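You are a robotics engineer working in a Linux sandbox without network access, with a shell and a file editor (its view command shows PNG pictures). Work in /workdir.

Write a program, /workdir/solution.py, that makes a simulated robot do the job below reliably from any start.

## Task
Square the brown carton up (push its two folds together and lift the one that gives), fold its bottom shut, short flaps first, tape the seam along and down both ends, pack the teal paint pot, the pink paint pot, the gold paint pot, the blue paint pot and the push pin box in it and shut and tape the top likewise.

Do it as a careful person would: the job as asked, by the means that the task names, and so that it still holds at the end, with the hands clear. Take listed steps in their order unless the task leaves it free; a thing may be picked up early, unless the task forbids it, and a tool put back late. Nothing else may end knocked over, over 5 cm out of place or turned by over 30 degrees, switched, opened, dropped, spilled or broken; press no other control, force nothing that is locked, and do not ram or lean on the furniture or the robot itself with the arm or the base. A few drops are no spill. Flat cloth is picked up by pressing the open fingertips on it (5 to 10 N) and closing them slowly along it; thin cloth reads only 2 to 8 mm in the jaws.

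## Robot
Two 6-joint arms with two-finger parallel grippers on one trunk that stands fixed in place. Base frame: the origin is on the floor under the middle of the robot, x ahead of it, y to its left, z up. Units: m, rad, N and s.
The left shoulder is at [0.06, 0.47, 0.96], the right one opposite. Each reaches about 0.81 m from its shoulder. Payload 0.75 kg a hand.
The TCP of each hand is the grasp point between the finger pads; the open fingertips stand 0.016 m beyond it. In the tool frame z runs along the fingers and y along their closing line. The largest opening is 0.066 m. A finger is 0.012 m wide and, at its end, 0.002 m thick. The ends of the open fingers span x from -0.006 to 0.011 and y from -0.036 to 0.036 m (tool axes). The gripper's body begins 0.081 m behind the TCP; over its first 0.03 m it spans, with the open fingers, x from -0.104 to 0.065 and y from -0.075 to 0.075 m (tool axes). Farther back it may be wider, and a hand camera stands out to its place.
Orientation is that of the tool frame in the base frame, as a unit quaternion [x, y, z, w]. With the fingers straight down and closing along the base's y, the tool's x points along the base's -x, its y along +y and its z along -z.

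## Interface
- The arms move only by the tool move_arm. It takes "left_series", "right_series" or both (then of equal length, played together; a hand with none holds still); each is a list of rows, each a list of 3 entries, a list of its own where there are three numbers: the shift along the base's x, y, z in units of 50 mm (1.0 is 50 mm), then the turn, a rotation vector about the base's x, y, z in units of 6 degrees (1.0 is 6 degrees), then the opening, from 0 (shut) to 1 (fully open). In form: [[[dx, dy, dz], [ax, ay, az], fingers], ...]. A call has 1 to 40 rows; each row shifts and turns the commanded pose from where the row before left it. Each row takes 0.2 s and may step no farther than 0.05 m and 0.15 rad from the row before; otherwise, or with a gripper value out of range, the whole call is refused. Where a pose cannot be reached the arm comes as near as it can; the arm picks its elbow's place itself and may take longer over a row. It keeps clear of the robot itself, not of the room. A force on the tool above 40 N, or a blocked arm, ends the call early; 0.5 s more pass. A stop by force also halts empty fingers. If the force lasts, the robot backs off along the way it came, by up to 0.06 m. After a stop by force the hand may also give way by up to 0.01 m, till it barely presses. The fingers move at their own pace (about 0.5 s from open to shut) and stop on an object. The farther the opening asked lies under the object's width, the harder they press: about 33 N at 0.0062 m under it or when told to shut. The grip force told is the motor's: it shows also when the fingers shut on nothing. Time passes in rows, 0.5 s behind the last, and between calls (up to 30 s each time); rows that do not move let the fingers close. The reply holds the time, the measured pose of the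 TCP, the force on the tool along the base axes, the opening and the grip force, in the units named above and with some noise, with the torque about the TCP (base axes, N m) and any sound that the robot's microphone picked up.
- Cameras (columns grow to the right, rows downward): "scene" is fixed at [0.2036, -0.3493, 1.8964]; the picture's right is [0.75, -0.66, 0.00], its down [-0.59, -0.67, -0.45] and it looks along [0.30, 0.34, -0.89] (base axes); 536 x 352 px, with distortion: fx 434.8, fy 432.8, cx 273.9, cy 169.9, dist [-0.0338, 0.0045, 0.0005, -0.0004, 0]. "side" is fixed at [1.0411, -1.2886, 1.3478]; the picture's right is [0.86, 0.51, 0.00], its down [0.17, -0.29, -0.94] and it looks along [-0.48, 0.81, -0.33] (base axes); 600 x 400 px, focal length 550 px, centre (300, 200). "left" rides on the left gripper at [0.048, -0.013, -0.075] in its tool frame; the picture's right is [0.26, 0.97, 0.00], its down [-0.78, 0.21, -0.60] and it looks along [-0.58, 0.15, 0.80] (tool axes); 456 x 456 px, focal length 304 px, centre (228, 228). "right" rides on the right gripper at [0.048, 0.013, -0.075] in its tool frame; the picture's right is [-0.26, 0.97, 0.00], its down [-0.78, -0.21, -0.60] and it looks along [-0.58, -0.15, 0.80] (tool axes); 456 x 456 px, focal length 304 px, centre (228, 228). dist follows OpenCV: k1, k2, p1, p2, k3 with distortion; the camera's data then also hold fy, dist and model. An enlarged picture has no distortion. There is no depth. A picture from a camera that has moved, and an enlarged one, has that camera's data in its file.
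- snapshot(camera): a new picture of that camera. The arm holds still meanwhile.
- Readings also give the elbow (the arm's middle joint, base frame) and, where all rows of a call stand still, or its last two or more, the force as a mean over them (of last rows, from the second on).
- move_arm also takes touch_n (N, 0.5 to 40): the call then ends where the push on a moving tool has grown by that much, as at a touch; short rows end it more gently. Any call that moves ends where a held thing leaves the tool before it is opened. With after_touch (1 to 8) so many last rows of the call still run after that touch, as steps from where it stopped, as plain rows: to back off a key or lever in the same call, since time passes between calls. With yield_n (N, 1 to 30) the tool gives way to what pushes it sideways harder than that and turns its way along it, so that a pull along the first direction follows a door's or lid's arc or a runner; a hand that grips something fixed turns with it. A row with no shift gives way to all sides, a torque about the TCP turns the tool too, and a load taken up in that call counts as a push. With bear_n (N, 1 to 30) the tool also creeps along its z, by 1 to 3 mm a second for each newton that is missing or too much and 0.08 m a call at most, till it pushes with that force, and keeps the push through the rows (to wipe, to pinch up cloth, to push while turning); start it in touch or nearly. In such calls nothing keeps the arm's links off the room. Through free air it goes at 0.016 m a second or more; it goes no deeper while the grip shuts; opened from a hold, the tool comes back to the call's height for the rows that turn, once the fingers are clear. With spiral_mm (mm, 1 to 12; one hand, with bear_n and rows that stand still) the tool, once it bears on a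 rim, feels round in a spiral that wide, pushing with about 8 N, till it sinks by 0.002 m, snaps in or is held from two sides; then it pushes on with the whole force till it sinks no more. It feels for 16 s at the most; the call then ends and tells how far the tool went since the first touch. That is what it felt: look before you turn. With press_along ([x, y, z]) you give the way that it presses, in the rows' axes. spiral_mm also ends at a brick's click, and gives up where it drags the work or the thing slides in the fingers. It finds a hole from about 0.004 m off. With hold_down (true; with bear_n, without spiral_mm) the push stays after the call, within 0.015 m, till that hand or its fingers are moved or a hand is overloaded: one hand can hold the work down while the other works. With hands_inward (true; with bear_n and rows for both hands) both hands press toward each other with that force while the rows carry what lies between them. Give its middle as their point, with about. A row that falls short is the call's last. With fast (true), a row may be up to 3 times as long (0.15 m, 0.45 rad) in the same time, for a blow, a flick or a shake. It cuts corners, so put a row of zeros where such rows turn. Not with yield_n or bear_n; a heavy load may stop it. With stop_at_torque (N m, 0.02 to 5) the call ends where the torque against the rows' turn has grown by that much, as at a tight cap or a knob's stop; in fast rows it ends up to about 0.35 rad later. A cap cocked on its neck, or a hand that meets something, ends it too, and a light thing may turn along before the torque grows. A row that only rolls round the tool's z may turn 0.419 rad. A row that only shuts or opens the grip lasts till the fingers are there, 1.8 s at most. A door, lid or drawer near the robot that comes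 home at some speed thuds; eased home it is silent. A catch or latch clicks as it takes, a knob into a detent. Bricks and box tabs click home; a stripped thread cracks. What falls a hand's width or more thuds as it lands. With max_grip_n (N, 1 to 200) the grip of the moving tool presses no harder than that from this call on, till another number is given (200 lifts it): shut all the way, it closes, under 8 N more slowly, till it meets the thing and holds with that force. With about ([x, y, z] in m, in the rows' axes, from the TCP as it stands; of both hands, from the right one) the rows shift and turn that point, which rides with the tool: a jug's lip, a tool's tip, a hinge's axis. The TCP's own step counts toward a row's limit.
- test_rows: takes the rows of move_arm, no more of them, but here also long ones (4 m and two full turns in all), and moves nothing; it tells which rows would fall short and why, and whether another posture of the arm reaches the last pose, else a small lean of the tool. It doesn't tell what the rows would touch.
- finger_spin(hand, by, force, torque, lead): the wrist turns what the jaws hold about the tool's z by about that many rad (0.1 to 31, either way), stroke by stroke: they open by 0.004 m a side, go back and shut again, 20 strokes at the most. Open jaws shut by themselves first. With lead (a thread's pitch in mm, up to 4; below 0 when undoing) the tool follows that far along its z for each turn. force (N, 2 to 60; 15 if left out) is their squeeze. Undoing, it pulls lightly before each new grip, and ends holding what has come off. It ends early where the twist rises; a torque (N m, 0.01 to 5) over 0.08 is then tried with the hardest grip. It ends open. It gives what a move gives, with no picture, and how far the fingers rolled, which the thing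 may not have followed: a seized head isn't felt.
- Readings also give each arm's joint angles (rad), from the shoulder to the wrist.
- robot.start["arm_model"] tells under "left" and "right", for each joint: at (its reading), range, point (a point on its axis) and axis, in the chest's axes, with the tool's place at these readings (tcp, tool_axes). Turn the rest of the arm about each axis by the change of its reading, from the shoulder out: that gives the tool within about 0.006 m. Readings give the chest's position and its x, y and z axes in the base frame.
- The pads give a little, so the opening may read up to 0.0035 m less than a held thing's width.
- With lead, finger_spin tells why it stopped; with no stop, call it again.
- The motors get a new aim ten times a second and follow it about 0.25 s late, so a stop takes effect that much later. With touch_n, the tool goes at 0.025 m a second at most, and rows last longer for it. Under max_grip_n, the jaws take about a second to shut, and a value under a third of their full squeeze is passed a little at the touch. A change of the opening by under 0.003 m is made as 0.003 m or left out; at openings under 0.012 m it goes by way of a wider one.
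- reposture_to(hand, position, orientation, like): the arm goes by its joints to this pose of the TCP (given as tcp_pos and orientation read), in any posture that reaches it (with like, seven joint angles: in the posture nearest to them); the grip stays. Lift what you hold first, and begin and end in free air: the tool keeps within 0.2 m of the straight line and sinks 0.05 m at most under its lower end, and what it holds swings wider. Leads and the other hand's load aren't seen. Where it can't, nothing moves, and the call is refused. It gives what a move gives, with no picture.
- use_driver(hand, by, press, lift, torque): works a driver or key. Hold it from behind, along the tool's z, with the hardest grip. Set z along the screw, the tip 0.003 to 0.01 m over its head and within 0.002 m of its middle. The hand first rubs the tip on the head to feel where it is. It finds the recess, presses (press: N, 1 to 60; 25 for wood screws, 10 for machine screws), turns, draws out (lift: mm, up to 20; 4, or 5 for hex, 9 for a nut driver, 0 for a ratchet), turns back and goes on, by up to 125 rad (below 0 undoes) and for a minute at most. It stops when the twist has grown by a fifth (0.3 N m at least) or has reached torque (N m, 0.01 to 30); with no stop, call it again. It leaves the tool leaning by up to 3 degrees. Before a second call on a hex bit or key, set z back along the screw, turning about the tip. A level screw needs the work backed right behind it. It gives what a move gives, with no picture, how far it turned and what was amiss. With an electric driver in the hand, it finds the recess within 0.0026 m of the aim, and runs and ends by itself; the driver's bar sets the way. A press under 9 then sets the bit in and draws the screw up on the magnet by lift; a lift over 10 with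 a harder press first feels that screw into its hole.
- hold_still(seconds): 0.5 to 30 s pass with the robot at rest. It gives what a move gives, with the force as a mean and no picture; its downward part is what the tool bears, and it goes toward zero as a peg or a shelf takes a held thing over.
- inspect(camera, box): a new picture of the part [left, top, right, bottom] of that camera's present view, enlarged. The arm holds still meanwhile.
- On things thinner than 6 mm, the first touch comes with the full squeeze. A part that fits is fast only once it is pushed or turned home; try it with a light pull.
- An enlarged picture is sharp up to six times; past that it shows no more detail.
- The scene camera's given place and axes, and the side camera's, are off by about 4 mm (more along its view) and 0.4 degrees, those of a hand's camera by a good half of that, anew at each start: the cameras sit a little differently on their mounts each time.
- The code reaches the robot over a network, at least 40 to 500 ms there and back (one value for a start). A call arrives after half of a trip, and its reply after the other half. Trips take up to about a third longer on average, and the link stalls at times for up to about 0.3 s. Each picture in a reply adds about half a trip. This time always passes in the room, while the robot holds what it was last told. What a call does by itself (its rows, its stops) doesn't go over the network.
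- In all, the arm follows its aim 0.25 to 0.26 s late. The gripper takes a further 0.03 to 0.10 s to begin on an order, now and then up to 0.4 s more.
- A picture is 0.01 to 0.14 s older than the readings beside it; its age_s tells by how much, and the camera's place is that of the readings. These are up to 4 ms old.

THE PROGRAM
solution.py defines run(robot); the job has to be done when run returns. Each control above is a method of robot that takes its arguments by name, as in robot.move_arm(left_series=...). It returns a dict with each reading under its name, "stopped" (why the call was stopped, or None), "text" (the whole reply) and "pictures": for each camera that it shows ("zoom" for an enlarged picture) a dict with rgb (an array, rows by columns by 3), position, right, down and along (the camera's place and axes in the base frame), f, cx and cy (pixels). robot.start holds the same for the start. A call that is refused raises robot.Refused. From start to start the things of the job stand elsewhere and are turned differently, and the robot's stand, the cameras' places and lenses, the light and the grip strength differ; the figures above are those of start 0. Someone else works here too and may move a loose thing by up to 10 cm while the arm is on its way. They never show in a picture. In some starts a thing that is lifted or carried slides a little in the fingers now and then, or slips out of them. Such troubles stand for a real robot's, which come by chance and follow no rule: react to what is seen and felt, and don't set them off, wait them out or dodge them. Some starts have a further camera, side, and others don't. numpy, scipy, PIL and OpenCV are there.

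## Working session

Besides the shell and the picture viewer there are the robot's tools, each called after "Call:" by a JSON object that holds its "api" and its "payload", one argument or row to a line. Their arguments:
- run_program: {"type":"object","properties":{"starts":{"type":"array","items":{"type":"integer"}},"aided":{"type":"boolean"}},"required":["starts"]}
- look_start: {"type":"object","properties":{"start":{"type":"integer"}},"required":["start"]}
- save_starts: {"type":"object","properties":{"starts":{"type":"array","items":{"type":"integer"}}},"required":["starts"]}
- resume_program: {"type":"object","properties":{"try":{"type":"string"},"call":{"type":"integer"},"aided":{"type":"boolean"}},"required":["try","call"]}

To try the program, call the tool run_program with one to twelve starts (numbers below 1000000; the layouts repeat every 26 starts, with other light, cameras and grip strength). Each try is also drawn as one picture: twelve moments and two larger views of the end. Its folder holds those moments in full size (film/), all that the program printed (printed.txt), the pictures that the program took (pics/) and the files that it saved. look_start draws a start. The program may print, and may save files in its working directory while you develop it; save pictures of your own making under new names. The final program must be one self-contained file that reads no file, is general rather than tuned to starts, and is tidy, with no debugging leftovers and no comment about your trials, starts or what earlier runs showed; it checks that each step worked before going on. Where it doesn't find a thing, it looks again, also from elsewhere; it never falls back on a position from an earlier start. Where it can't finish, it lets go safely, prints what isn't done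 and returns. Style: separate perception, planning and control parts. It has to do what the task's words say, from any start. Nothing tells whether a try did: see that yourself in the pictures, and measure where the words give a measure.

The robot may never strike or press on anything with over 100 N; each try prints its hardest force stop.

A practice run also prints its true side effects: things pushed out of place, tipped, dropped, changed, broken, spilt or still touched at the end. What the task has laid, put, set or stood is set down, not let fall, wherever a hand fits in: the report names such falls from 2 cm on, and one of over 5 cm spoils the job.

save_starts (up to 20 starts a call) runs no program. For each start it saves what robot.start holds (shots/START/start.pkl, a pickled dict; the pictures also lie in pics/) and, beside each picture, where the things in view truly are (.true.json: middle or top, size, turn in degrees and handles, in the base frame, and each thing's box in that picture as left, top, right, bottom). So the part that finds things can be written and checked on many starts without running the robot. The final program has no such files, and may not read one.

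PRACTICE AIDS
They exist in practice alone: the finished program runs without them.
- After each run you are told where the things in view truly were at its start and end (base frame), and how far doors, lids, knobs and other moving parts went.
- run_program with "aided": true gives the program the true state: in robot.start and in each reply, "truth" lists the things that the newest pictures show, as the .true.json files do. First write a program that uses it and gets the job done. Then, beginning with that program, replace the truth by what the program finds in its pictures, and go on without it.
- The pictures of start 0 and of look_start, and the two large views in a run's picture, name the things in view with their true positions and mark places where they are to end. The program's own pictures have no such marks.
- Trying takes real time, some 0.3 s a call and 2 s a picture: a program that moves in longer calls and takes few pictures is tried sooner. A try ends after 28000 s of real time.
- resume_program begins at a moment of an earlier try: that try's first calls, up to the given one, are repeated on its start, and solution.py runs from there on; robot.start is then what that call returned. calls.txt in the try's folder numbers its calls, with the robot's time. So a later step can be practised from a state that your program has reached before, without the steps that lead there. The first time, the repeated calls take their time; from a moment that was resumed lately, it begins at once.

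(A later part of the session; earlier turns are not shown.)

```bash
cd /workdir; cat src/j_job.py
```

```text
# ======================================================================================
# Control: the steps of the job
# ======================================================================================

RELEASE_OPENING = 0.061
ALL_FLAPS = {(wall, end): 0.06 for wall in WALLS for end in (BOTTOM, TOP)}
BOTTOM_FLAPS = [(wall, BOTTOM) for wall in WALLS]


class Job(Handler):

    def __init__(self, robot):
        super().__init__(robot)
        self.gun_place = self.gun_left = None       # where the gun belongs, and where it was last laid down
        self.gun_seen = self.gun_at_ease = None     # its hold as the hand's camera sees it now, and when not pried
        self.gun_hanging = None                     # its hold before it is tipped for the near end
        self.taped = set()

    def make_room(self):
        start = self.carton.wall_frame("front")
        gap = start.gap_to(flat_carton(*FLAT_PLACE, self.world.table).wall_frame("front"))
        swept = [cuboid((-0.105, -0.01, -0.124), (0.255, 0.1, 0.124), frame=start.moved(gap * share)) for share in (0.1, 0.4, 0.7, 1)]
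        self.clear_space(WORK_SPACE + swept)

    def lay_straight(self):
        """Slides the flat carton to where both hands get at its folds."""
        goal = flat_carton(*FLAT_PLACE, self.world.table)

        def slide():
            ways = self.approach(CARTON, lambda: self.plan_both(
                lambda hand: sliding_ways(self.carton, goal, hand), 0, ["table"], [CARTON]), 0)
            self.rig.follow({arm: way[:1] for arm, way in ways.items()})
            self.rig.press({arm: -UP * 6 for arm in ways})
            self.rig.follow({arm: way[1:-1] for arm, way in ways.items()}, 0.008)
            self.rig.press({arm: NO_PUSH for arm in ways})
            self.rig.follow({arm: way[-1:] for arm, way in ways.items()})
            self.world.put(goal)
            self.look_again(CARTON, *self.arms)

        self.persist("laying the carton straight", lambda: self.carton.is_near(goal.pose, 0.02, rad(4)), slide)

    def open_out(self):
        """Pushes the two folds together and lifts the one that gives."""
        slants = itertools.cycle(np.radians((39, 34, 42)))

        def squeeze():
            self.lay_straight()
            slant = next(slants)
            ways = self.approach(CARTON, lambda: self.plan_both(
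                lambda hand: [(0, fold_way(self.carton, hand, slant))],
                FOLD_OPENING, ["table"], [CARTON], EITHER_ROLL[:1]), FOLD_OPENING)
            flat, across = self.carton, self.carton.wall_frame("front").R[:, 0]
            self.rig.follow({arm: way[:1] for arm, way in ways.items()}, 0.012)
            self.rig.follow({arm: way[1:2] for arm, way in ways.items()}, 0.004, pushes={arm: -UP * 2 for arm in ways})
            self.rig.press({self.left: -UP * 7})
            went = level(self.rig.bear({self.right: -across * 5 - UP * 2})[self.right])
            self.rig.press({self.left: across * 9 - UP * 7, self.right: -across * 9 - UP})
            ways[self.right] = [pose.shifted(went) for pose in ways[self.right]]
            for reached, corner in enumerate(SQUARING[1:], 2):
                force = np.interp(corner, (rad(16), rad(42)), (15, 3))
                self.rig.follow({arm: [way[reached]] for arm, way in ways.items()}, 0.005,
                                pushes={self.left: across * force - UP * 7, self.right: -across * force})
                if rad(20) < corner < rad(50) and not -0.016 < self.rig.spread() < 0.007:
                    break
            self.rig.wait(2)
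            self.rig.follow({arm: way[reached:0:-1][:5] for arm, way in ways.items()}, pushes={arm: NO_PUSH for arm in ways})
            self.rig.follow({self.left: [self.left.target.shifted(UP * 0.03 - across * 0.03)],
                             self.right: [self.right.target.shifted(UP * 0.01 + across * 0.05)]})
            self.world.put(flat.changed(corner=rad(32)))
            self.look_again(CARTON, *self.arms, corner=0.15, or_else=[flat])

        self.persist("opening the carton out", lambda: self.carton.corner > rad(22), squeeze, 5)

    def stand_up(self):
        """Lifts the carton by its upper bottom flap and stands it on its open top."""
        def lift():
            self.park(self.left)
            pinch, lifted, over, landing, end, clear = self.approach(CARTON, lambda: {self.right: self.plan(
                self.right, raising_ways(self.carton), RAISE_OPENING, without=[CARTON])}, RAISE_OPENING)[self.right]
            lying = self.carton
            self.rig.follow({self.right: [pinch]})
            self.right.opening = 0
            self.rig.follow({self.right: [pinch, lifted]}, 0.03)
            self.rig.wait(3)
            self.rig.follow({self.right: [over]})
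            self.rig.follow({self.right: [landing, end]}, 0.006)
            self.rig.grip({self.right: PINCH_OPENING})
            self.rig.follow({self.right: [clear]})
            self.world.put(standing_carton(*STAND_PLACE, self.world.table, HUNG_CORNER))
            self.look_again(CARTON, self.right, corner=0.2, flaps=ALL_FLAPS, or_else=[lying])

        self.persist("standing the carton up", lambda: self.carton.pose.R[2, 2] > 0.9, lift)

    def steer(self, walls, place, bends=()):
        """Takes the carton by two opposite upright flaps, bends it to some corner angles and carries it to a place."""
        def plan():
            cartons = carried(self.carton, place, bends)
            return self.plan_both(lambda hand: steering_ways(cartons, wall_for(cartons[-1], walls, hand)),
                                  PINCH_OPENING, without=[CARTON])

        ways = self.approach(CARTON, plan, PINCH_OPENING, corner=0.05, flaps=ALL_FLAPS)
        self.rig.follow({arm: way[:1] for arm, way in ways.items()})
        self.rig.grip({arm: 0 for arm in ways})
        self.rig.follow({arm: way[1:-1] for arm, way in ways.items()}, 0.012, 0.06)
        self.rig.grip({arm: PINCH_OPENING for arm in ways})
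        self.rig.follow({arm: way[-1:] for arm, way in ways.items()})
        pinched = [(wall, self.carton.upper_end) for wall in walls]
        self.world.put(carried(self.carton, place, bends)[-1].changed(flaps={flap: 0.6 * self.carton.flaps[flap]
                                                                             for flap in pinched}))
        self.look_again(CARTON, *self.arms, corner=0.12, flaps={**ALL_FLAPS, **dict.fromkeys(pinched, 0.12)})

    def clamp(self, paths):
        """Clamps the carton between the hands and leads it through the first row of states from `paths()` that they can follow."""
        def plan():
            for states[:] in paths():
                with contextlib.suppress(NoWay):
                    return self.plan_both(lambda hand: clamping_ways(states, wall_for(states[0], LONG_WALLS, hand)),
                                          FULL_OPENING, without=[CARTON])
            raise NoWay("the hands cannot get at the carton's walls")

        def squeeze(carton, down=0):
            force = 17 if self.world.packed else 10
            return {arm: carton.wall_frame(wall_for(states[0], LONG_WALLS, arm.hand)).R[:, 1] * force - UP * down
                    for arm in self.arms}

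        states = []
        ways = self.approach(CARTON, plan, FULL_OPENING, corner=0.02)
        self.rig.follow({arm: way[:1] for arm, way in ways.items()}, 0.008)
        self.rig.follow({arm: way[1:2] for arm, way in ways.items()}, 0.002, pushes=squeeze(states[0]))
        for i, carton in enumerate(states[1:], 2):
            self.rig.follow({arm: [way[i]] for arm, way in ways.items()}, 0.01, 0.07, squeeze(carton, 2 * (carton is states[-1])))
            if self.rig.spread() < -0.02:
                raise Trouble("the carton is no longer between the hands")
        self.rig.press({arm: NO_PUSH for arm in ways})
        self.rig.follow({arm: way[-1:] for arm, way in ways.items()})
        self.world.put(states[-1])
        self.look_again(CARTON, *self.arms, corner=0.03, flaps={(wall, self.carton.upper_end): 0.1 for wall in WALLS})

    def bring_to(self, place, within=0.015):
        """Brings the carton to a place (x, y, yaw), unless it is there: by its upper long flaps while these stand up."""
        def there():
            pose = self.carton.pose
            return np.linalg.norm(pose.p[:2] - place[:2]) < within and abs(wrap(2 * (pose.yaw - place[2]))) / 2 < within * 5

        def move():
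            if max(self.upper_flaps(LONG_WALLS)) < COVERING:
                self.steer(LONG_WALLS, place)
            else:
                self.clamp(lambda: (slid_to(self.carton.slid(0, 0, skew), place) for skew in np.radians((0, 6, 12, 18, 26))))

        self.persist("moving the carton", there, move)

    def bend_square(self):
        """Bends the standing carton past square, so that it keeps its shape, by a pair of flaps that stand up."""
        def bend():
            walls = SHORT_WALLS if max(self.upper_flaps(SHORT_WALLS)) < rad(45) else LONG_WALLS
            self.steer(walls, FOLD_PLACE, np.radians((151 if self.carton.corner < np.pi / 2 else 70, 90)))

        self.persist("bending the carton square", lambda: abs(self.carton.corner - np.pi / 2) < rad(8), bend)

    def square_up(self):
        self.make_room()
        self.open_out()
        self.stand_up()
        self.bend_square()

    # Folding

    def push_flaps(self, ways, pushes, steps):
        """Drives hands through some steps of their ways, each pushing along its own row of directions."""
        for i in steps:
            lag = self.rig.drive({arm: ways[arm][i] for arm in pushes}, {arm: pushes[arm][i] for arm in pushes}, 12)
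            if lag > 0.009:
                raise Trouble("the flaps jam")

    def let_spring(self, ways, farthest):
        """Takes the hands back along their ways, and sees how far the flaps, which were bent so far, have sprung back."""
        self.rig.press({arm: NO_PUSH for arm in ways})
        count = min(map(len, ways.values())) * 2 // 3
        self.rig.follow({arm: way[::-1][:count] + [way[-count].shifted(UP * 0.07)] for arm, way in ways.items()})
        end = self.carton.upper_end
        self.world.put(self.carton.changed(flaps={(wall, end): sprung_back(angle) for wall, angle in farthest.items()}))
        self.look_again(CARTON, *self.arms, corner=0.03, flaps={(wall, end): 0.25 for wall in WALLS})

    def fold_pair(self, walls, farthest, opening=0):
        """Pushes two opposite upper flaps at once, inward or outward as far as an angle."""
        moving = [(wall, self.carton.upper_end) for wall in walls]
        angles = folding_angles(self.carton, walls, farthest)
        ways = self.approach(CARTON, lambda: self.plan_both(
            lambda hand: folding_ways(self.carton, wall_for(self.carton, walls, hand), angles, opening), opening, walls, moving),
            opening, corner=0.03, flaps={flap: 0.1 for flap in moving})
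        self.rig.follow({arm: way[:1] for arm, way in ways.items()}, 0.012)
        pushes = {arm: folding_pushes(self.carton, wall_for(self.carton, walls, arm.hand), angles, 0.2) for arm in ways}
        self.push_flaps(ways, pushes, range(1, len(angles)))
        self.let_spring(ways, {wall: farthest for wall in walls})

    def press_shut(self, arm, bracing=None):
        """Pushes the long flap on a hand's side shut and holds it. Gives that way. The other hand may brace the carton."""
        wall, other = wall_for(self.carton, LONG_WALLS, arm.hand), self.rig.other(arm)
        flap, angles = (wall, self.carton.upper_end), folding_angles(self.carton, [wall], np.pi / 2)
        way = self.approach(CARTON, lambda: {arm: self.plan(
            arm, folding_ways(self.carton, wall, angles), 0, WALLS,
            [(each, flap[1]) for each in SHORT_WALLS + (wall,)], other.balls)},
            0, flaps={flap: 0.2})[arm]
        self.rig.follow({arm: way[:1]}, 0.012)
        pushes = {arm: folding_pushes(self.carton, wall, angles, 0.6)}
        if bracing is not None:
            pushes[other] = [bracing] * len(way)
        self.push_flaps({arm: way, other: [other.target] * len(way)}, pushes, range(1, len(way)))
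        self.rig.press({**dict.fromkeys(pushes, NO_PUSH), arm: -UP * 12}, 6)
        self.world.put(self.carton.changed(flaps={flap: np.pi / 2}))
        return way

    def fold_long_flaps(self):
        """The left hand rolls one long flap over while the right holds the short ones down, and then shuts the other."""
        end, left, right = self.carton.upper_end, self.left, self.right
        first, second = (wall_for(self.carton, LONG_WALLS, hand) for hand in HANDS)
        moving = [(wall, end) for wall in SHORT_WALLS + (first,)]

        def plan():
            angles = np.linspace(self.carton.flaps[first, end], ROLLED, 7)
            return self.plan_both(lambda hand: rolling_ways(self.carton, first, angles) if hand == "left"
                                  else holding_ways(self.carton, second, len(angles)),
                                  (ROLL_OPENING, FULL_OPENING), SHORT_WALLS, moving)

        ways = self.approach(CARTON, plan, (ROLL_OPENING, FULL_OPENING), corner=0.03, flaps={(wall, end): 0.1 for wall in WALLS})
        self.rig.follow({left: ways[left][:1]}, 0.012)
        self.rig.grip({left: 0})
        self.rig.drive({right: ways[right][0]}, {right: -UP}, 8)
        self.rig.follow({left: ways[left][1:-1]}, 0.006)
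        self.rig.follow({right: ways[right][-1:]}, pushes={right: NO_PUSH})
        self.world.put(self.carton.changed(flaps={**dict.fromkeys(moving, rad(88)), (first, end): ROLLED}))
        shutting = self.press_shut(right, self.carton.wall_frame(first).R[:, 1])
        self.rig.grip({left: ROLL_OPENING / 2})
        self.rig.follow({left: ways[left][-1:]})
        self.world.put(self.carton.changed(flaps={(first, end): sprung_back(ROLLED)}))
        return {right: shutting}

    def fold_shut(self):
        """Folds the upper flaps, the short ones first. Over the packed things these cannot be bent as far.

        While the carton can still shear, the pads start them off: on the slippery backs of the fingers it would collapse.
        """
        def short_flaps():
            self.bend_square()
            self.bring_to(FOLD_PLACE)
            if not self.taped and min(self.upper_flaps(SHORT_WALLS)) < rad(25):
                self.fold_pair(SHORT_WALLS, rad(60), PINCH_OPENING)
            self.fold_pair(SHORT_WALLS, rad(128 if self.world.packed else 142))

        def long_flaps():
            self.bring_to(WORK_PLACE)
            angles = dict(zip(self.arms, self.upper_flaps(wall_for(self.carton, LONG_WALLS, hand) for hand in HANDS)))
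            ways = self.fold_long_flaps() if max(angles.values()) < COVERING else {}
            for arm in sorted(set(self.arms) - set(ways), key=angles.get, reverse=True):
                ways[arm] = self.press_shut(arm)
            self.let_spring(ways, dict.fromkeys(LONG_WALLS, np.pi / 2))

        self.clear_space(WORK_SPACE)
        self.persist("folding the short flaps", lambda: min(self.upper_flaps(SHORT_WALLS)) > rad(64)
< truncated lines 263-336 >
...rm))
        start, end, above = self.approach(CARTON, lambda: {arm: self.plan(
            arm, nudging_ways(self.carton, self.world[name]), 0, ["table", name], BOTTOM_FLAPS, least=0)}, 0)[arm]
        try:
            self.rig.follow({arm: [start]})
            self.rig.settle(arm)
            self.rig.grip({arm: FULL_OPENING})
            self.rig.follow({arm: [end]}, 0.005, pushes={arm: unit(end.p - start.p)})
        finally:
            arm.opening = 0.04
            self.rig.follow({arm: [start, above]}, pushes={arm: NO_PUSH})
        along = self.carton.floor.inverse()(self.world[name].pose.p)[0]
        self.world.put(self.world[name].slid(*self.carton.floor.R[:2, 0] * (math.copysign(POT_CORNER, along) - along), 0))
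        self.look_inside(arm, name)

    def open_wide(self):
        """Sees to it that the carton stands at its place for packing, with its long flaps bent outward."""
        self.bring_to(PACK_PLACE, 0.03)
        self.persist("bending the long flaps outward", lambda: max(self.upper_flaps(LONG_WALLS)) < rad(-14),
                     lambda: self.fold_pair(LONG_WALLS, rad(-47)))

    def pack(self):
        def put_in():
            self.open_wide()
            self.put_in(name)

        for name in ITEMS:
            self.persist(f"packing the {name}", lambda: self.carton.holds(self.world[name]), put_in, 6)
            self.world.packed.add(name)
            if name in POTS:
                self.persist(f"pushing the {name} into its corner", lambda: abs(self.carton.floor.inverse()(
                    self.world[name].pose.p)[0]) > POT_CORNER - 0.009, lambda: self.nudge(name))

    # Taping

    def take_gun(self):
        """Grips the gun's handle lightly, so that the gun swings nose down as it is raised, and then firmly."""
        arm = self.right
        way = self.approach(GUN, lambda: {arm: self.plan(
            arm, raising_gun_ways(self.world[GUN]), GUN_OPENING, ["table"], [GUN], rolls=AS_GIVEN)}, GUN_OPENING)[arm]
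        lying = self.world[GUN].pose
        if self.gun_place is None or self.gun_left is not None and np.linalg.norm(lying.p - self.gun_left) > 0.025:
            self.gun_place = lying
        self.gun_left = None
        self.rig.follow({arm: [way[0].shifted(UP * 0.009)]}, 0.012)
        for opening in (0.038, 0.03, 0.03):
            self.rig.grip({arm: opening})
            self.rig.touch_down(arm)
            self.rig.grip({arm: 0}, 30)
            if arm.width < DEEP_GRIP:
                break
        if not (fits_in(GUN, arm.width) and arm.width < DEEP_GRIP):
            raise Trouble("the fingers did not shut deep round the gun's handle")
        way = [pose.shifted(UP * (arm.pose.p[2] - way[0].p[2])) for pose in way]
        self.rig.grip({arm: 0}, 10)
        self.rig.follow({arm: way[1:-1]}, 0.012, pushes={arm: UP * 2})
        self.rig.grip({arm: 0})
        arm.take_up(GUN, GUN_HOLD)
        self.rig.follow({arm: way[-1:]}, 0.012, pushes={arm: NO_PUSH})
        self.gun_seen = self.gun_at_ease = GUN_HOLD
        self.track_gun(0.004)

    def track_gun(self, sliding=0.0007):
        """Follows how the gun rocks and swivels in the fingers, with that hand's camera. Pried open, it may spring back."""
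        arm = self.right
        arm.check_hold()
        view, guesses = self.rig.hand_view(arm), [Thing(GUN, arm.pose @ hold) for hold in (self.gun_seen, self.gun_at_ease)]
        gun, fit = best_fit(measure([view], gun, [], gun.slips_in(arm.pose, sliding, 0.06, 0.07)) for gun in guesses)
        if fit.matched > 15:
            seen = arm.pose.inverse() @ gun.pose
            arm.take_up(GUN, seen @ self.gun_seen.inverse() @ arm.hold)
            self.gun_seen = seen
            if arm.width < DEEP_GRIP:
                self.gun_at_ease = seen

    def look_at_gun(self, *views):
        """Measures the held gun from outside, with the scene camera and in some further views, which allows for the arm's errors."""
        arm = self.right
        arm.check_hold()
        views = [view for view in views if view] + [self.rig.scene_view(arm.pose(arm.hold((0.03, 0, 0))), 0.22)]
        gun, fit = best_fit(measure_held(views, Thing(GUN, arm.pose @ hold), arm.pose, self.around())
                            for hold in (arm.hold, self.gun_at_ease))
        if fit.matched > 18 and fit.share > 0.45:
            arm.take_up(GUN, arm.pose.inverse() @ gun.pose)

    def watch_gun(self, place, shares=(0,)):
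        """Keeps up with the gun at a place of the seam. From the near edge on, the scene camera sees it better than the hand's."""
        arm = self.right
        if place < Seam.FLAT:
            self.track_gun()
            self.gun_hanging = arm.hold
            return
        arm.check_hold()
        gun = Thing(GUN, arm.pose @ self.gun_hanging)
        gun, fit = measure_pried(self.rig.scene_view(gun.pose((0.03, 0, 0)), 0.22), gun, arm.pose, self.around(), shares)
        if fit.matched > 12:
            arm.take_up(GUN, arm.pose.inverse() @ gun.pose)

    def put_back(self, arm):
        """Sets the gun's nose down where it lay and lets it swing flat."""
        if arm.held != GUN:
            return super().put_back(arm)

        def plan():
            way = best_way(self.room(arm, touching=["table"]).carrying(NO_LOAD), lowering_gun_ways(self.gun_place, arm.hold),
                           arm.goal, rolls=AS_GIVEN)
            if way is None:
                raise Trouble("the gun cannot be put back")
            return way

        self.look_at_gun()
        self.travel(arm, plan()[0])
        self.look_at_gun()
        way = plan()
        self.travel(arm, way[0])
        self.rig.follow({arm: way[1:2]}, 0.008)
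        arm.check_hold()
        arm.unload()
        self.rig.grip({arm: 0}, 10)
        self.rig.follow({arm: way[2:-1]}, 0.012)
        self.rig.grip({arm: GUN_OPENING})
        self.rig.follow({arm: way[-1:]})
        self.world.put(Thing(GUN, self.gun_place))
        self.gun_left = self.look_again(GUN, arm).pose.p

    def gun_balls(self, places):
        """The balls that the right arm and the gun fill at some places of the seam."""
        arm, seam = self.right, Seam(self.carton)
        q = arm.linkage.joints([seam.gun_at(place) @ arm.hold.inverse() for place in places])
        if not attainable(q):
            raise Trouble("the gun cannot be led along the seam")
        middles, radii = arm.linkage.balls(q, arm.width, arm.load)
        return middles.reshape(-1, 3), np.tile(radii, len(q))

    def lead_gun(self, seam, place, off, step, push=NO_PUSH):
        """Takes the roller to a place. On the near end the hand does not turn after the gun, which would only give way further."""
        arm, gun = self.right, seam.gun_at(place, off)
        axes = gun.R @ arm.hold.R.T if place < Seam.WALL else arm.target.R
        self.rig.follow({arm: [Pose(gun(ROLLER) - axes @ arm.contact, axes)]}, step, pushes={arm: push})

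    def hover(self, seam, places):
        """Lifts the roller and leads it by some places, just clear of the carton, while the gun springs back or sinks."""
        for place in (places[0], *places):
            self.lead_gun(seam, place, 0.008 if place < Seam.WALL else 0.012, 0.006)
            self.watch_gun(place)

    def roll_tape(self, seam, start, end, force=ROLLING):
        """Presses the roller on a face of the carton and draws it along, step by step from where it is found to be.

        What the cameras miss of the gun's hold is corrected by where the face lies. On the near end the gun
        may jump in the fingers; the roller is then lifted and set on the seam again.
        """
        arm, pull, aside, place = self.right, 1.0, 0.0, start
        (origin, outward, onward), across = seam.at(start), seam.frame.R[:, 1]
        self.lead_gun(seam, start, 0, 0.003, -outward * force)
        pressed = arm.pose.p
        for _ in range(int((end - start) / 0.008) + 6):
            self.watch_gun(place, np.linspace(0, 1, 5))
            gone = arm.pose(arm.contact) - origin
            astray = place > Seam.WALL and abs(gone @ across) > 0.007
            if (pressed - arm.pose.p) @ outward > 0.03:
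                raise Trouble("the carton gives way under the roller")
            if start + gone @ onward > end - 0.004 and not astray:
                return
            arm.take_up(GUN, arm.hold.shifted(-outward @ arm.pose.R * (gone @ outward)))
            if astray:
                self.lead_gun(seam, place, 0.014, 0.006)
                self.lead_gun(seam, place, 0, 0.003, -outward * force)
                continue
            place = max(place, start + gone @ onward)
            self.lead_gun(seam, min(place + 0.016, end), 0, 0.008, onward * pull + across * aside - outward * force)
            pull = np.clip(pull + 0.4 * arm.missing(onward)[1], 0, 6)
            aside = np.clip(aside + 0.4 * arm.missing(across)[1], -2.5, 2.5)
        raise Trouble("the gun sticks")

    def look_along(self, seam):
        """Measures the hanging gun with the left hand's camera, which looks along the seam."""
        roll = self.right.pose(self.right.hold((0.07, 0, 0)))
        view = self.glance(self.left, roll, 0.3, 0.15, leaning(seam.frame.R[:, 0], rad(65)), wobble=0.015)
        self.track_gun()
        self.look_at_gun(view)

    @contextlib.contextmanager
    def holding_down(self, way):
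        """The left hand holds the carton down. After a mishap the gun is lifted till the tape parts, before that hand lets go."""
        left, right = self.arms
        self.rig.follow({left: way}, 0.008, pushes={left: -UP * 8})
        self.rig.press({left: -UP * HOLD_DOWN})
        self.world.put(self.carton.changed(flaps={(wall, self.carton.upper_end): np.pi / 2 for wall in WALLS}))
        self.glimpse(CARTON, left, corner=0.02)
        try:
            yield Seam(self.carton)
        except Trouble:
            right.take_up(GUN, self.gun_seen)
            self.rig.press({left: -UP * HOLD_DOWN, right: NO_PUSH})
            self.rig.shift(right, UP * 0.12)
            raise
        self.rig.press({left: NO_PUSH})
        self.rig.follow({left: [backed(left.target, 0.04)]})

    def tape_stroke(self, last_push):
        """Holds the flaps shut with the left hand and draws the tape up the far end, along the seam and down the near end."""
        left, right, end = self.left, self.right, self.carton.upper_end
        flaps = [(wall, end) for wall in WALLS]
        seam = Seam(self.carton)
        self.travel(right, seam.gun_at(Seam.START, 0.045).shifted(UP * 0.02) @ right.hold.inverse())
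        self.look_along(seam)
        astride = self.approach(CARTON, lambda: {left: self.plan(
            left, astride_ways(Seam(self.carton)), FULL_OPENING, WALLS, flaps, self.gun_balls((Seam.START, -0.12, Seam.CAUGHT)))},
            FULL_OPENING, flaps={(wall, end): 0.1 for wall in LONG_WALLS})[left]
        if min(self.upper_flaps(LONG_WALLS)) < FOLDED - rad(3) or np.linalg.norm(Seam(self.carton).frame.p - seam.frame.p) > 0.015:
            raise Trouble("the carton does not stand ready for taping")
        with self.holding_down(astride) as seam:
            self.hover(seam, [Seam.START - 0.008])
            self.roll_tape(seam, Seam.START, -Seam.WALL - 0.006)
            self.hover(seam, np.linspace(-Seam.WALL, Seam.LANDING, 6))
            self.roll_tape(seam, Seam.LANDING, Seam.CAUGHT)

        self.look_along(seam)
        above, beside = self.plan(left, side_hold_ways(seam), 0, WALLS, flaps,
                                  self.gun_balls((*np.linspace(Seam.CAUGHT, Seam.TIP, 5), Seam.FLAT, Seam.END)))
        self.travel(left, above, 0)
        with self.holding_down([beside]) as seam:
            self.hover(seam, [Seam.CAUGHT])
            self.roll_tape(seam, Seam.CAUGHT, Seam.TIP)
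            self.hover(seam, [*np.linspace(Seam.TIP, Seam.FLAT, 5), Seam.FLAT + Seam.BEND / 2, Seam.DOWN])
            with contextlib.suppress(Trouble):
                self.roll_tape(seam, Seam.DOWN, Seam.END, last_push)
            clear, *parting = seam.parting(right.target, right.target(right.contact))
            self.rig.follow({left: [left.target], right: [clear]}, 0.004, pushes={left: -UP * HOLD_DOWN, right: NO_PUSH})
            self.rig.follow({right: parting}, 0.012)

    def tape_holds(self, arm):
        """Looks with a hand's camera at whether the tape lies along its half of the seam and down that end."""
        frame, side = Seam(self.carton).frame, -1 if arm is self.left else 1
        points = frame([(side * x, 0, 0) for x in np.arange(0, 0.1, 0.01)]
                       + [(side * Seam.FLAT, 0, -z) for z in np.arange(0.015, 0.036, 0.004)])
        shown = tape_shown(self.rig.scene_view(frame.p, 0.2), points, frame.R[:, 1]) & (frame.p[2] - points[:, 2] < 0.005)
        for seed in range(3):
            view = self.glance(arm, frame((side * 0.09, 0, -0.02)), 0.3, 0.1 + 0.1 * seed,
                               leaning(-side * frame.R[:, 0], rad(50)), seed)
            if view is not None:
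                shown |= tape_shown(view, points, frame.R[:, 1])
            if shown.all():
                break
        return shown.all()

    def tape(self):
        """Tapes the upper seam and puts the gun back. The near end, where the gun is pried, is first pressed more lightly."""
        end, last_pushes = self.carton.upper_end, itertools.chain([6.5], itertools.repeat(8.0))

        def attempt():
            self.fold_shut()
            self.bring_to(WORK_PLACE, 0.025)
            self.persist("taking the gun", lambda: self.right.held == GUN, self.take_gun, 4)
            self.tape_stroke(next(last_pushes))
            self.put_back(self.right)
            self.park()
            self.look_again(CARTON, flaps={(wall, end): 0.1 for wall in LONG_WALLS})
            for arm in self.arms:
                if min(self.upper_flaps(LONG_WALLS)) < rad(80) or not self.tape_holds(arm):
                    raise Trouble("the tape does not lie all along the seam and down both ends")
                self.park(arm)
            self.taped.add(end)

        self.persist("taping the seam", lambda: end in self.taped, attempt, 4)

    def tidy_up(self):
        """Sees to it that the gun lies where it was found, and takes the hands away."""
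        def replace():
            self.take_gun()
            self.put_back(self.right)

        self.persist("putting the gun back", lambda: self.world[GUN].is_near(self.gun_place, 0.038, rad(24)), replace)
        self.park()

    def steps(self):
        return [("finding the things", self.survey), ("squaring the carton up", self.square_up),
                ("folding the bottom shut", self.fold_shut), ("taping the bottom", self.tape),
                ("turning the carton over", self.turn_over), ("packing", self.pack),
                ("folding the top shut", self.fold_shut), ("taping the top", self.tape), ("tidying up", self.tidy_up)]
```

```bash
cd /workdir; sed -n 258,340p src/j_job.py; cat src/i_items.py src/k_run.py
```

```text
                ways[arm] = self.press_shut(arm)
            self.let_spring(ways, dict.fromkeys(LONG_WALLS, np.pi / 2))

        self.clear_space(WORK_SPACE)
        self.persist("folding the short flaps", lambda: min(self.upper_flaps(SHORT_WALLS)) > rad(64)
                     or max(self.upper_flaps(LONG_WALLS)) > COVERING, short_flaps)
        self.persist("folding the long flaps", lambda: min(self.upper_flaps(LONG_WALLS)) > FOLDED, long_flaps)

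    def turn_over(self):
        """Rolls the carton over in the air and sets it down on its bottom."""
        def paths():
            for skew, sense in itertools.product(np.radians((6, 12, 0, 18)), (1, -1)):
                yield overturned(self.carton.slid(0, 0, skew), self.world.table, sense)

        def roll_over():
            self.bring_to(WORK_PLACE, 0.05)
            self.clamp(paths)

        self.clear_space(WORK_SPACE)
        self.persist("turning the carton over", lambda: self.carton.upper_end == TOP, roll_over)

    # Packing

    def packing_room(self, arm, opening, *touching):
        return self.room(arm, opening, ("table",) + touching, BOTTOM_FLAPS)

    def packing_grips(self, arm, name):
        """The leans and rolls of the tool with which a thing goes into the carton easily, best first."""
        thing, options = self.world[name], []
        for lean, roll in itertools.product(np.radians((14, 20) if name == PINS else (26, 32)), EITHER_ROLL):
            hold = (grasp(thing, lean, thing.pose.yaw + np.pi / 2) @ roll).inverse() @ thing.pose
            room = self.packing_room(arm, RELEASE_OPENING, name).carrying(filling(thing.changed(hold).boxes()))
            options += [(score, lean, roll)
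                        for score, _ in ranked_ways(room, packing_ways(self.carton, name, hold), None, 0.002, AS_GIVEN, 1)]
        if not options:
            raise Trouble(f"there is no room for the {name}")
        return [option[1:] for option in sorted(options, key=lambda option: -option[0])]

    def put_in(self, name):
        arm = self.arm_for(name)
        self.park(self.rig.other(arm))
        grips = self.packing_grips(arm, name)

        def pick():
            for lean, roll in grips:
                with contextlib.suppress(NoWay):
                    return {arm: self.plan(arm, grasp_ways(self.world[name], lean), FULL_OPENING, ["table"], [name], rolls=(roll,))}
            raise NoWay(f"the {name} cannot be taken as it has to be")

        def lower():
            return {arm: self.plan(arm, packing_ways(self.carton, name, arm.hold), RELEASE_OPENING, ["table"], BOTTOM_FLAPS,
                                   least=0.001, rolls=AS_GIVEN)}

        try:
            grip, = self.approach(name, pick, FULL_OPENING)[arm]
        except NoWay:
            return self.bring_nearer(name)
        self.take(arm, name, grip)
        self.rig.follow({arm: [grip.shifted(UP * 0.06)]})
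        arm.check_hold()
        self.travel(arm, lower()[arm][0])
        self.look_at_load(arm)
        down, = self.approach(CARTON, lower, 0, flaps={(wall, TOP): 0.04 for wall in WALLS})[arm]
        above = arm.target
        try:
            self.rig.follow({arm: [above.moved(above.gap_to(down) * 0.7)]})
            self.rig.settle(arm)
            self.rig.follow({arm: [down]}, 0.008, pushes={arm: -UP * 1.5})
            if arm.pose.p[2] - down.p[2] > 0.012:
                raise Trouble(f"the {name} does not reach the carton's floor")
            self.release(arm, RELEASE_OPENING, self.carton.floor.p[2])
        finally:
            self.rig.follow({arm: [above]}, pushes={arm: NO_PUSH})
        self.look_inside(arm, name)

    def nudge(self, name):
        pot = self.world[name]
        arm = self.left if pot.pose.p[1] < self.carton.pose.p[1] else self.right
        self.park(self.rig.other(arm))
        start, end, above = self.approach(CARTON, lambda: {arm: self.plan(
            arm, nudging_ways(self.carton, self.world[name]), 0, ["table", name], BOTTOM_FLAPS, least=0)}, 0)[arm]
        try:
            self.rig.follow({arm: [start]})


# ======================================================================================
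# Control: handling the pots and the pin box
# ======================================================================================

ITEM_GRIP = 25


class Handler(Worker):
    """Takes, carries and sets down the things that are to be packed."""

    def persist(self, what, done, attempt, tries=3):
        """Makes attempts at a step until it is done."""
        for _ in range(tries):
            if done():
                return
            try:
                attempt()
            except Trouble as trouble:
                print(f"trouble with {what}: {trouble}")
                self.recover()
        if not done():
            raise Trouble(f"{what} did not work")

    def recover(self):
        try:
            self.back_off()
        except Trouble:
            self.back_off()
        self.take_stock()

    def back_off(self):
        """Sets down what is held, lets go of all else and takes the hands away."""
        self.rig.press({arm: NO_PUSH for arm in self.arms})
        lost = [arm.held for arm in self.arms if arm.held and not fits_in(arm.held, arm.width)]
        for arm in self.arms:
            if arm.held in lost:
                arm.unload()
            if not arm.held:
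                self.rig.grip({arm: min(arm.width + 0.012, FULL_OPENING)})
                with contextlib.suppress(Trouble):
                    self.rig.follow({arm: [backed(arm.target, 0.05)]})
        for arm in self.arms:
            if arm.held:
                with contextlib.suppress(Trouble):
                    self.rig.shift(arm, UP * 0.04)
                self.put_back(arm)
        self.park()
        for name in lost:
            self.look_again(name)

    def arm_for(self, name):
        return self.left if self.world[name].pose.p[1] > -0.03 else self.right

    def take(self, arm, name, grip):
        """Goes from above a thing to the pose `grip` and shuts the fingers on it."""
        thing = self.world[name]
        self.rig.follow({arm: [backed(grip, 0.035)]}, 0.012)
        self.glimpse(name, arm)
        if not self.world[name].is_near(thing.pose, 0.006, 0.25):
            raise Trouble(f"the {name} has been moved")
        self.rig.follow({arm: [grip]}, 0.008)
        if arm.missing(grip.R[:, 2])[0] > 0.011:
            raise Trouble(f"a finger has landed on the {name}")
        self.rig.settle(arm)
        self.rig.grip({arm: 0}, ITEM_GRIP)
        hold = arm.pose.inverse() @ self.world[name].pose
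        arm.take_up(name, hold.shifted(-EY * hold.p[1]))
        arm.check_hold()

    def look_at_load(self, arm):
        """Measures how a thing lies in a hand."""
        arm.check_hold()
        thing = Thing(arm.held, arm.pose @ arm.hold)
        thing, fit = measure([self.rig.hand_view(arm)], thing, [], thing.slips_in(arm.pose, 0.005, 0.1))
        if fit.share > 0.5:
            arm.take_up(arm.held, arm.pose.inverse() @ thing.pose)

    def release(self, arm, opening, height):
        """Opens the fingers, and notes that what they held now stands at a height."""
        arm.check_hold()
        pose = arm.pose @ arm.hold
        self.world.put(Thing(arm.held, Pose.on_level(*pose.p[:2], height, pose.yaw)))
        self.rig.grip({arm: opening})
        arm.unload()

    def spots_for(self, arm, name, view, keep_clear):
        """Free spots for a thing, nearest to its last place on the table first."""
        thing = self.world[name]
        spots = free_spots(thing, arm.hand, self.around(name)[2:], keep_clear)
        return spots[bare_table(view, spots) | (np.linalg.norm(spots - thing.pose.p, axis=1) < 0.06)]

    def put_back(self, arm):
        """Sets what a hand holds down on the table."""
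        spots = self.spots_for(arm, arm.held, self.rig.scene_view(), WORK_SPACE)
        above, down, clear = self.plan(arm, setting_ways(spots[:12], arm.hold), FULL_OPENING, ["table"], rolls=AS_GIVEN)
        self.travel(arm, above)
        self.rig.follow({arm: [down]}, 0.008, pushes={arm: -UP * 1.5})
        self.release(arm, FULL_OPENING, self.world.table)
        self.rig.follow({arm: [clear]}, pushes={arm: NO_PUSH})

    def shift_item(self, name, keep_clear):
        """Carries a thing, just clear of the table, to the nearest free spot outside some boxes."""
        arm, view = self.arm_for(name), self.rig.scene_view()

        def plan():
            thing, others, spots = self.world[name], self.around(name)[2:], self.spots_for(arm, name, view, keep_clear)
            room = self.room(arm, FULL_OPENING, ["table"], [name])
            for short, lean in itertools.product((0, 0.005, 0.009), np.radians((0, 12, 24, 36, 44, 48, 52))):
                down = best_way(room.carrying(NO_LOAD), grasp_ways(thing, lean, short), arm.goal)
                if down:
                    load = filling(thing.changed(down[-1].inverse() @ thing.pose).boxes())
                    away = best_way(room.carrying(load), shifting_ways(thing, down[-1], spots, others), arm.goal, rolls=AS_GIVEN)
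                    if away:
                        return {arm: down + away}
            raise NoWay(f"the {name} cannot be moved")

        grip, lifted, over, end, clear = self.approach(name, plan, FULL_OPENING)[arm]
        self.take(arm, name, grip)
        self.rig.follow({arm: [lifted, over, end]})
        self.release(arm, FULL_OPENING, self.world.table)
        self.rig.follow({arm: [clear]})
        self.look_again(name, arm)

    def bring_nearer(self, name):
        """Shifts a thing that is hard to get at or, failing that, those that stand before it."""
        try:
            self.shift_item(name, WORK_SPACE + self.world[name].boxes())
        except NoWay:
            self.clear_space(WORK_SPACE + [cuboid((-0.25, -0.06, 0), (-0.07, 0.06, 0.1), frame=Pose(self.world[name].pose.p))])

    def clear_space(self, keep_clear):
        """Sets aside all things that stand on the table within some boxes."""
        def outside(name):
            return name in self.world.packed or Boxes(keep_clear).distance(self.world[name].pose.p + UP * 0.02).min() > 0.03

        self.park()
        self.look_round()
        for name in sorted(ITEMS, key=lambda name: -abs(self.world[name].pose.p[1])):
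            self.persist(f"setting the {name} aside", lambda: outside(name), lambda: self.shift_item(name, keep_clear), 4)


def run(robot):
    job = Job(robot)
    steps = job.steps()
    try:
        while steps:
            steps[0][1]()
            print("done:", steps.pop(0)[0])
    except Exception as trouble:
        print(f"stopped, as {trouble}. Not done: {', '.join(what for what, _ in steps)}")
        try:
            job.back_off()
        except Trouble as further:
            print(f"the hands could not be cleared: {further}")
```

```bash
cd /workdir; cat src/g_control.py
```

```text
# ======================================================================================
# Control: moving the arms and taking pictures
# ======================================================================================

FRICTION = vec(0.0052, 0.0108, 0.0075, 0.0022, 0.0017, 0.006)     # how far each joint trails its command
SOFTNESS = vec(0.010, 0.005, 0.005, 0.017, 0.012, 0.02)           # how far each joint gives, in rad per N m
ROW_SHIFT, ROW_TURN = 0.05, rad(6)
NO_PUSH = np.zeros(3)


class Blocked(Trouble):
    """A move ended early."""


def camera_pose(picture):
    return Pose(picture["position"], np.column_stack([picture["right"], picture["down"], picture["along"]]))


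class Arm:
    """One arm: its readings, what it was last told, and how to tell it so that it gets where it should.

    `push` is the force that it is to exert at the point `contact` of the tool. `held` names what it holds and `hold`
    is that thing's pose in the tool frame; the balls `load` fill it, and its `weight` hangs at the point `centre`.
    """

    def __init__(self, hand, start):
        self.hand = hand
        self.nominal = self.linkage = Linkage(hand)
        self.read(start)
        self.mount = self.reading.inverse() @ camera_pose(start["pictures"][hand])
        self.opening = min(self.width, FULL_OPENING)
        self.unload()
        self.rest()

    def unload(self):
        self.held, self.hold, self.load = None, None, NO_LOAD
        self.weight, self.centre, self.contact = 0.0, np.zeros(3), UP * FINGERTIP

    def take_up(self, name, hold):
        self.held, self.hold, self.load = name, hold, filling(Thing(name, hold).boxes())
        if name == GUN:
            self.weight, self.centre, self.contact = GUN_WEIGHT, hold(GUN_CENTRE), hold(ROLLER)

    def check_hold(self):
        if not fits_in(self.held, self.width):
            raise Trouble(f"the {self.held} is not in the {self.hand} hand")

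    def read(self, reply):
        side, self.angles = -1 if self.hand == "left" else 1, list(reply[self.hand + "_joint angles"])
        self.q = np.delete(self.angles, 2) * (side, 1, 1, side, 1, side)
        self.reading = Pose(reply[self.hand + "_tcp_pos"], Rotation.from_quat(reply[self.hand + "_orientation"]).as_matrix())
        self.width, self.force = reply[self.hand + "_width"], vec(*reply[self.hand + "_wrist_force"])

    def rest(self):
        """Makes the arm's present place its goal."""
        self.goal, self.driven = self.q, self.q
        self.heading, self.bias, self.push = np.zeros(6), np.zeros(6), NO_PUSH
        self.aim = self.aims_for([self.q], NO_PUSH)[0]

    @property
    def pose(self):
        return self.linkage.pose(self.q)

    @property
    def target(self):
        return self.linkage.pose(self.goal)

    @property
    def balls(self):
        return self.linkage.balls(self.q, self.width, self.load)

    def missing(self, way):
        """How far the point of contact trails its goal along a way, and the force that would make up for that."""
        lag = (self.target(self.contact) - self.pose(self.contact)) @ unit(way)
        return lag, lag / (SOFTNESS @ self.linkage.torques(self.goal, unit(way), self.target(self.contact)) ** 2)

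    def aims_for(self, track, push):
        """The poses to command along a joint track while the push changes evenly, allowing for sag and friction."""
        aims = []
        for self.goal, self.push in zip(track, np.linspace(self.push, push, len(track) + 1)[1:]):
            tool = self.nominal.pose(self.goal)
            torques = (self.nominal.torques(self.goal, self.push, tool(self.contact))
                       + self.nominal.torques(self.goal, UP * self.weight, tool(self.centre)))
            driven = self.goal + SOFTNESS * torques
            self.heading, self.driven = np.clip(self.heading + (driven - self.driven) / 0.003, -1, 1), driven
            aims.append(self.nominal.pose(driven - self.nominal.sag(self.goal) + FRICTION * self.heading + self.bias))
        return aims

    def rows_for(self, aims):
        rows = []
        for aim in aims:
            gap, self.aim = self.aim.gap_to(aim), aim
            rows.append([(gap[:3] / ROW_SHIFT).tolist(), (gap[3:] / ROW_TURN).tolist(), self.opening / FULL_OPENING])
        return rows


class Rig:
    """The robot's two arms and its cameras."""

    def __init__(self, robot):
        self.robot = robot
        self.arms = {hand: Arm(hand, robot.start) for hand in HANDS}
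        self.left, self.right = (self.arms[hand] for hand in HANDS)
        self.scene, self.scene_error, self.gains = robot.start["pictures"]["scene"], np.zeros(6), {}

    def other(self, arm):
        return self.left if arm is self.right else self.right

    def spread(self):
        """How much farther apart the hands are than they were sent."""
        return np.linalg.norm(self.right.pose.p - self.left.pose.p) - np.linalg.norm(self.right.target.p - self.left.target.p)

    def call(self, name, **arguments):
        try:
            reply = getattr(self.robot, name)(**arguments)
        except self.robot.Refused as refusal:
            raise Trouble(f"{name} was refused: {refusal}")
        for arm in self.arms.values():
            if arm.hand + "_tcp_pos" in reply:
                arm.read(reply)
        return reply

    def anchor(self):
        """Makes the robot's aims known, at the start and after a stop, by sending the arms to where they are."""
        for arm in self.arms.values():
            arm.rest()
            self.call("reposture_to", hand=arm.hand, position=arm.aim.p.tolist(), like=arm.angles,
                      orientation=Rotation.from_matrix(arm.aim.R).as_quat().tolist())

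    def play(self, tracks, pushes=None, **options):
        """Plays joint tracks of equal length, one for each arm that moves, ending with the given pushes."""
        aims = {arm: [arm.aim] + arm.aims_for(track, (pushes or {}).get(arm, arm.push)) for arm, track in tracks.items()}
        rows = {arm: [] for arm in aims}
        for i in range(1, len(next(iter(aims.values())))):
            gaps = {arm: poses[i - 1].gap_to(poses[i]) for arm, poses in aims.items()}
            parts = max(len(between(poses[i - 1], poses[i], 0.048, 0.145)) for poses in aims.values())
            for arm, poses in aims.items():
                rows[arm] += arm.rows_for([poses[i - 1].moved(gaps[arm] * (k + 1) / parts) for k in range(parts)])
        for first in range(0, len(next(iter(rows.values()))), 40):
            reply = self.call("move_arm", **{arm.hand + "_series": r[first:first + 40] for arm, r in rows.items()}, **options)
            short = [f"{key}: {value}" for key, value in reply.items() if "out of reach" in key]
            if reply["stopped"] or short:
                self.anchor()
                raise Blocked(reply["stopped"] or short[0])

    def follow(self, ways, step=0.015, step_angle=0.08, pushes=None):
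        """Moves arms together on straight ways through their poses, of which each has equally many."""
        ways = {arm: [arm.target] + list(poses) for arm, poses in ways.items()}
        fine = {arm: [] for arm in ways}
        for i in range(1, len(next(iter(ways.values())))):
            parts = max(len(between(poses[i - 1], poses[i], step, step_angle)) for poses in ways.values())
            for arm, poses in ways.items():
                gap = poses[i - 1].gap_to(poses[i])
                fine[arm] += [poses[i - 1].moved(gap * (k + 1) / parts) for k in range(parts)]
        tracks = {arm: arm.linkage.joints(poses) for arm, poses in fine.items()}
        for arm, track in tracks.items():
            if not (attainable(track) and np.abs(np.diff([arm.goal, *track], axis=0)).max() < 2.5):
                raise Trouble(f"the {arm.hand} arm cannot follow that way")
        self.play(tracks, pushes)

    def shift(self, arm, by, step=0.015):
        self.follow({arm: [arm.target.shifted(by)]}, step)

    def press(self, pushes, rows=4):
        """Changes the arms' pushes where they stand."""
        self.play({arm: [arm.goal] * rows for arm in pushes}, pushes)

    def bear(self, pushes, farthest=0.03):
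        """Lets arms go on along their pushes until they truly exert them. Gives how far each went."""
        starts = {arm: arm.target.p for arm in pushes}
        self.press(pushes)
        for _ in range(8):
            ahead = {arm: max((arm.pose.p - arm.target.p) @ unit(push), 0) for arm, push in pushes.items()}
            if max(ahead.values()) < 0.0015:
                break
            if any(np.linalg.norm(arm.target.p - start) > farthest for arm, start in starts.items()):
                raise Trouble("a hand met nothing to press on")
            self.follow({arm: [arm.target.shifted(unit(push) * ahead[arm])] for arm, push in pushes.items()}, 0.005)
        return {arm: arm.target.p - start for arm, start in starts.items()}

    def touch_down(self, arm):
        """Lowers a hand by small steps until it trails them, as it has met something, and rests it there."""
        free, force = arm.missing(-UP)[0], arm.force[2]
        for _ in range(14):
            self.shift(arm, -UP * 0.002)
            lag = arm.missing(-UP)[0]
            if lag > max(free, 0) + 0.003 or lag > free + 0.001 and arm.force[2] > force + 18:
                return self.follow({arm: [arm.target.shifted(UP * lag)]}, pushes={arm: -UP})
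        raise Trouble("a hand met nothing to rest on")

    def drive(self, poses, ways, most):
        """Moves arms to poses against a resistance, pushing along some ways as hard as it takes. Gives the worst lag."""
        forces = {arm: np.linalg.norm(arm.push) for arm in poses}
        self.follow({arm: [pose] for arm, pose in poses.items()}, 0.006, pushes={arm: unit(ways[arm]) * forces[arm] for arm in poses})
        for _ in range(4):
            lacks = {arm: arm.missing(ways[arm]) for arm in poses}
            worst = max(abs(lag) for lag, _ in lacks.values())
            changed = {arm: np.clip(forces[arm] + 0.8 * lack, 0, most) for arm, (_, lack) in lacks.items()}
            if worst < 0.0035 or all(abs(changed[arm] - forces[arm]) < 0.5 for arm in poses):
                break
            forces = changed
            self.press({arm: unit(ways[arm]) * forces[arm] for arm in poses}, 3)
        return worst

    def settle(self, *arms, within=0.0015):
        """Corrects arms in free air until they are where they were sent."""
        for _ in range(3):
            gaps = {arm: arm.pose.gap_to(arm.target) * (1, 1, 1, 0.1, 0.1, 0.1) for arm in arms}
            off = [arm for arm in arms if np.abs(gaps[arm]).max() > within]
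            if not off:
                return
            for arm in off:
                error = arm.goal - arm.q
                arm.bias = np.clip(arm.bias + error * (error * arm.heading > 0), -0.03, 0.03)
                arm.heading = np.where(np.abs(error) > 0.002, np.sign(error), arm.heading)
            self.play({arm: [arm.goal] for arm in off})

    def grip(self, openings, force=200):
        """Opens or shuts grippers where they stand."""
        for arm, opening in openings.items():
            arm.opening = opening
        self.play({arm: [arm.goal] * 2 for arm in openings}, max_grip_n=force)

    def wait(self, seconds):
        self.call("hold_still", seconds=seconds)

    def view(self, camera, picture, pose):
        """A view in true colours, with the parts of the robot that may hide things in it."""
        middles, radii = (np.concatenate(part) for part in zip(*(arm.linkage.balls(arm.q, arm.width) for arm in self.arms.values())))
        apart = np.linalg.norm(middles - pose.p, axis=1) > radii + 0.012
        hiding = middles[apart], radii[apart]
        if self.gains.get(camera) is None:
            self.gains[camera] = white_balance(View(picture, pose, hiding))
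        return View(picture, pose, hiding, 1.0 if self.gains[camera] is None else self.gains[camera], 0.004 * (camera in HANDS))

    def hand_view(self, arm):
        picture = self.call("snapshot", camera=arm.hand)["pictures"][arm.hand]
        return self.view(arm.hand, picture, arm.pose @ arm.mount.moved(arm.linkage.camera_error))

    def scene_view(self, middle=None, radius=0.0):
        """The scene camera's whole picture, or an enlarged part round a point."""
        whole = View(self.scene, camera_pose(self.scene).moved(self.scene_error))
        low, high = np.zeros(2), whole.size
        if middle is not None:
            pixel, depth = whole.project(middle)
            reach = max(radius * whole.focal / depth, 30)
            low, high = np.clip(pixel - reach, 0, whole.size - 40), np.clip(pixel + reach, 40, whole.size)
        picture = self.call("inspect", camera="scene", box=[int(v) for v in (*low, *high)])["pictures"]["zoom"]
        return self.view("scene", picture, camera_pose(picture).moved(self.scene_error))
```

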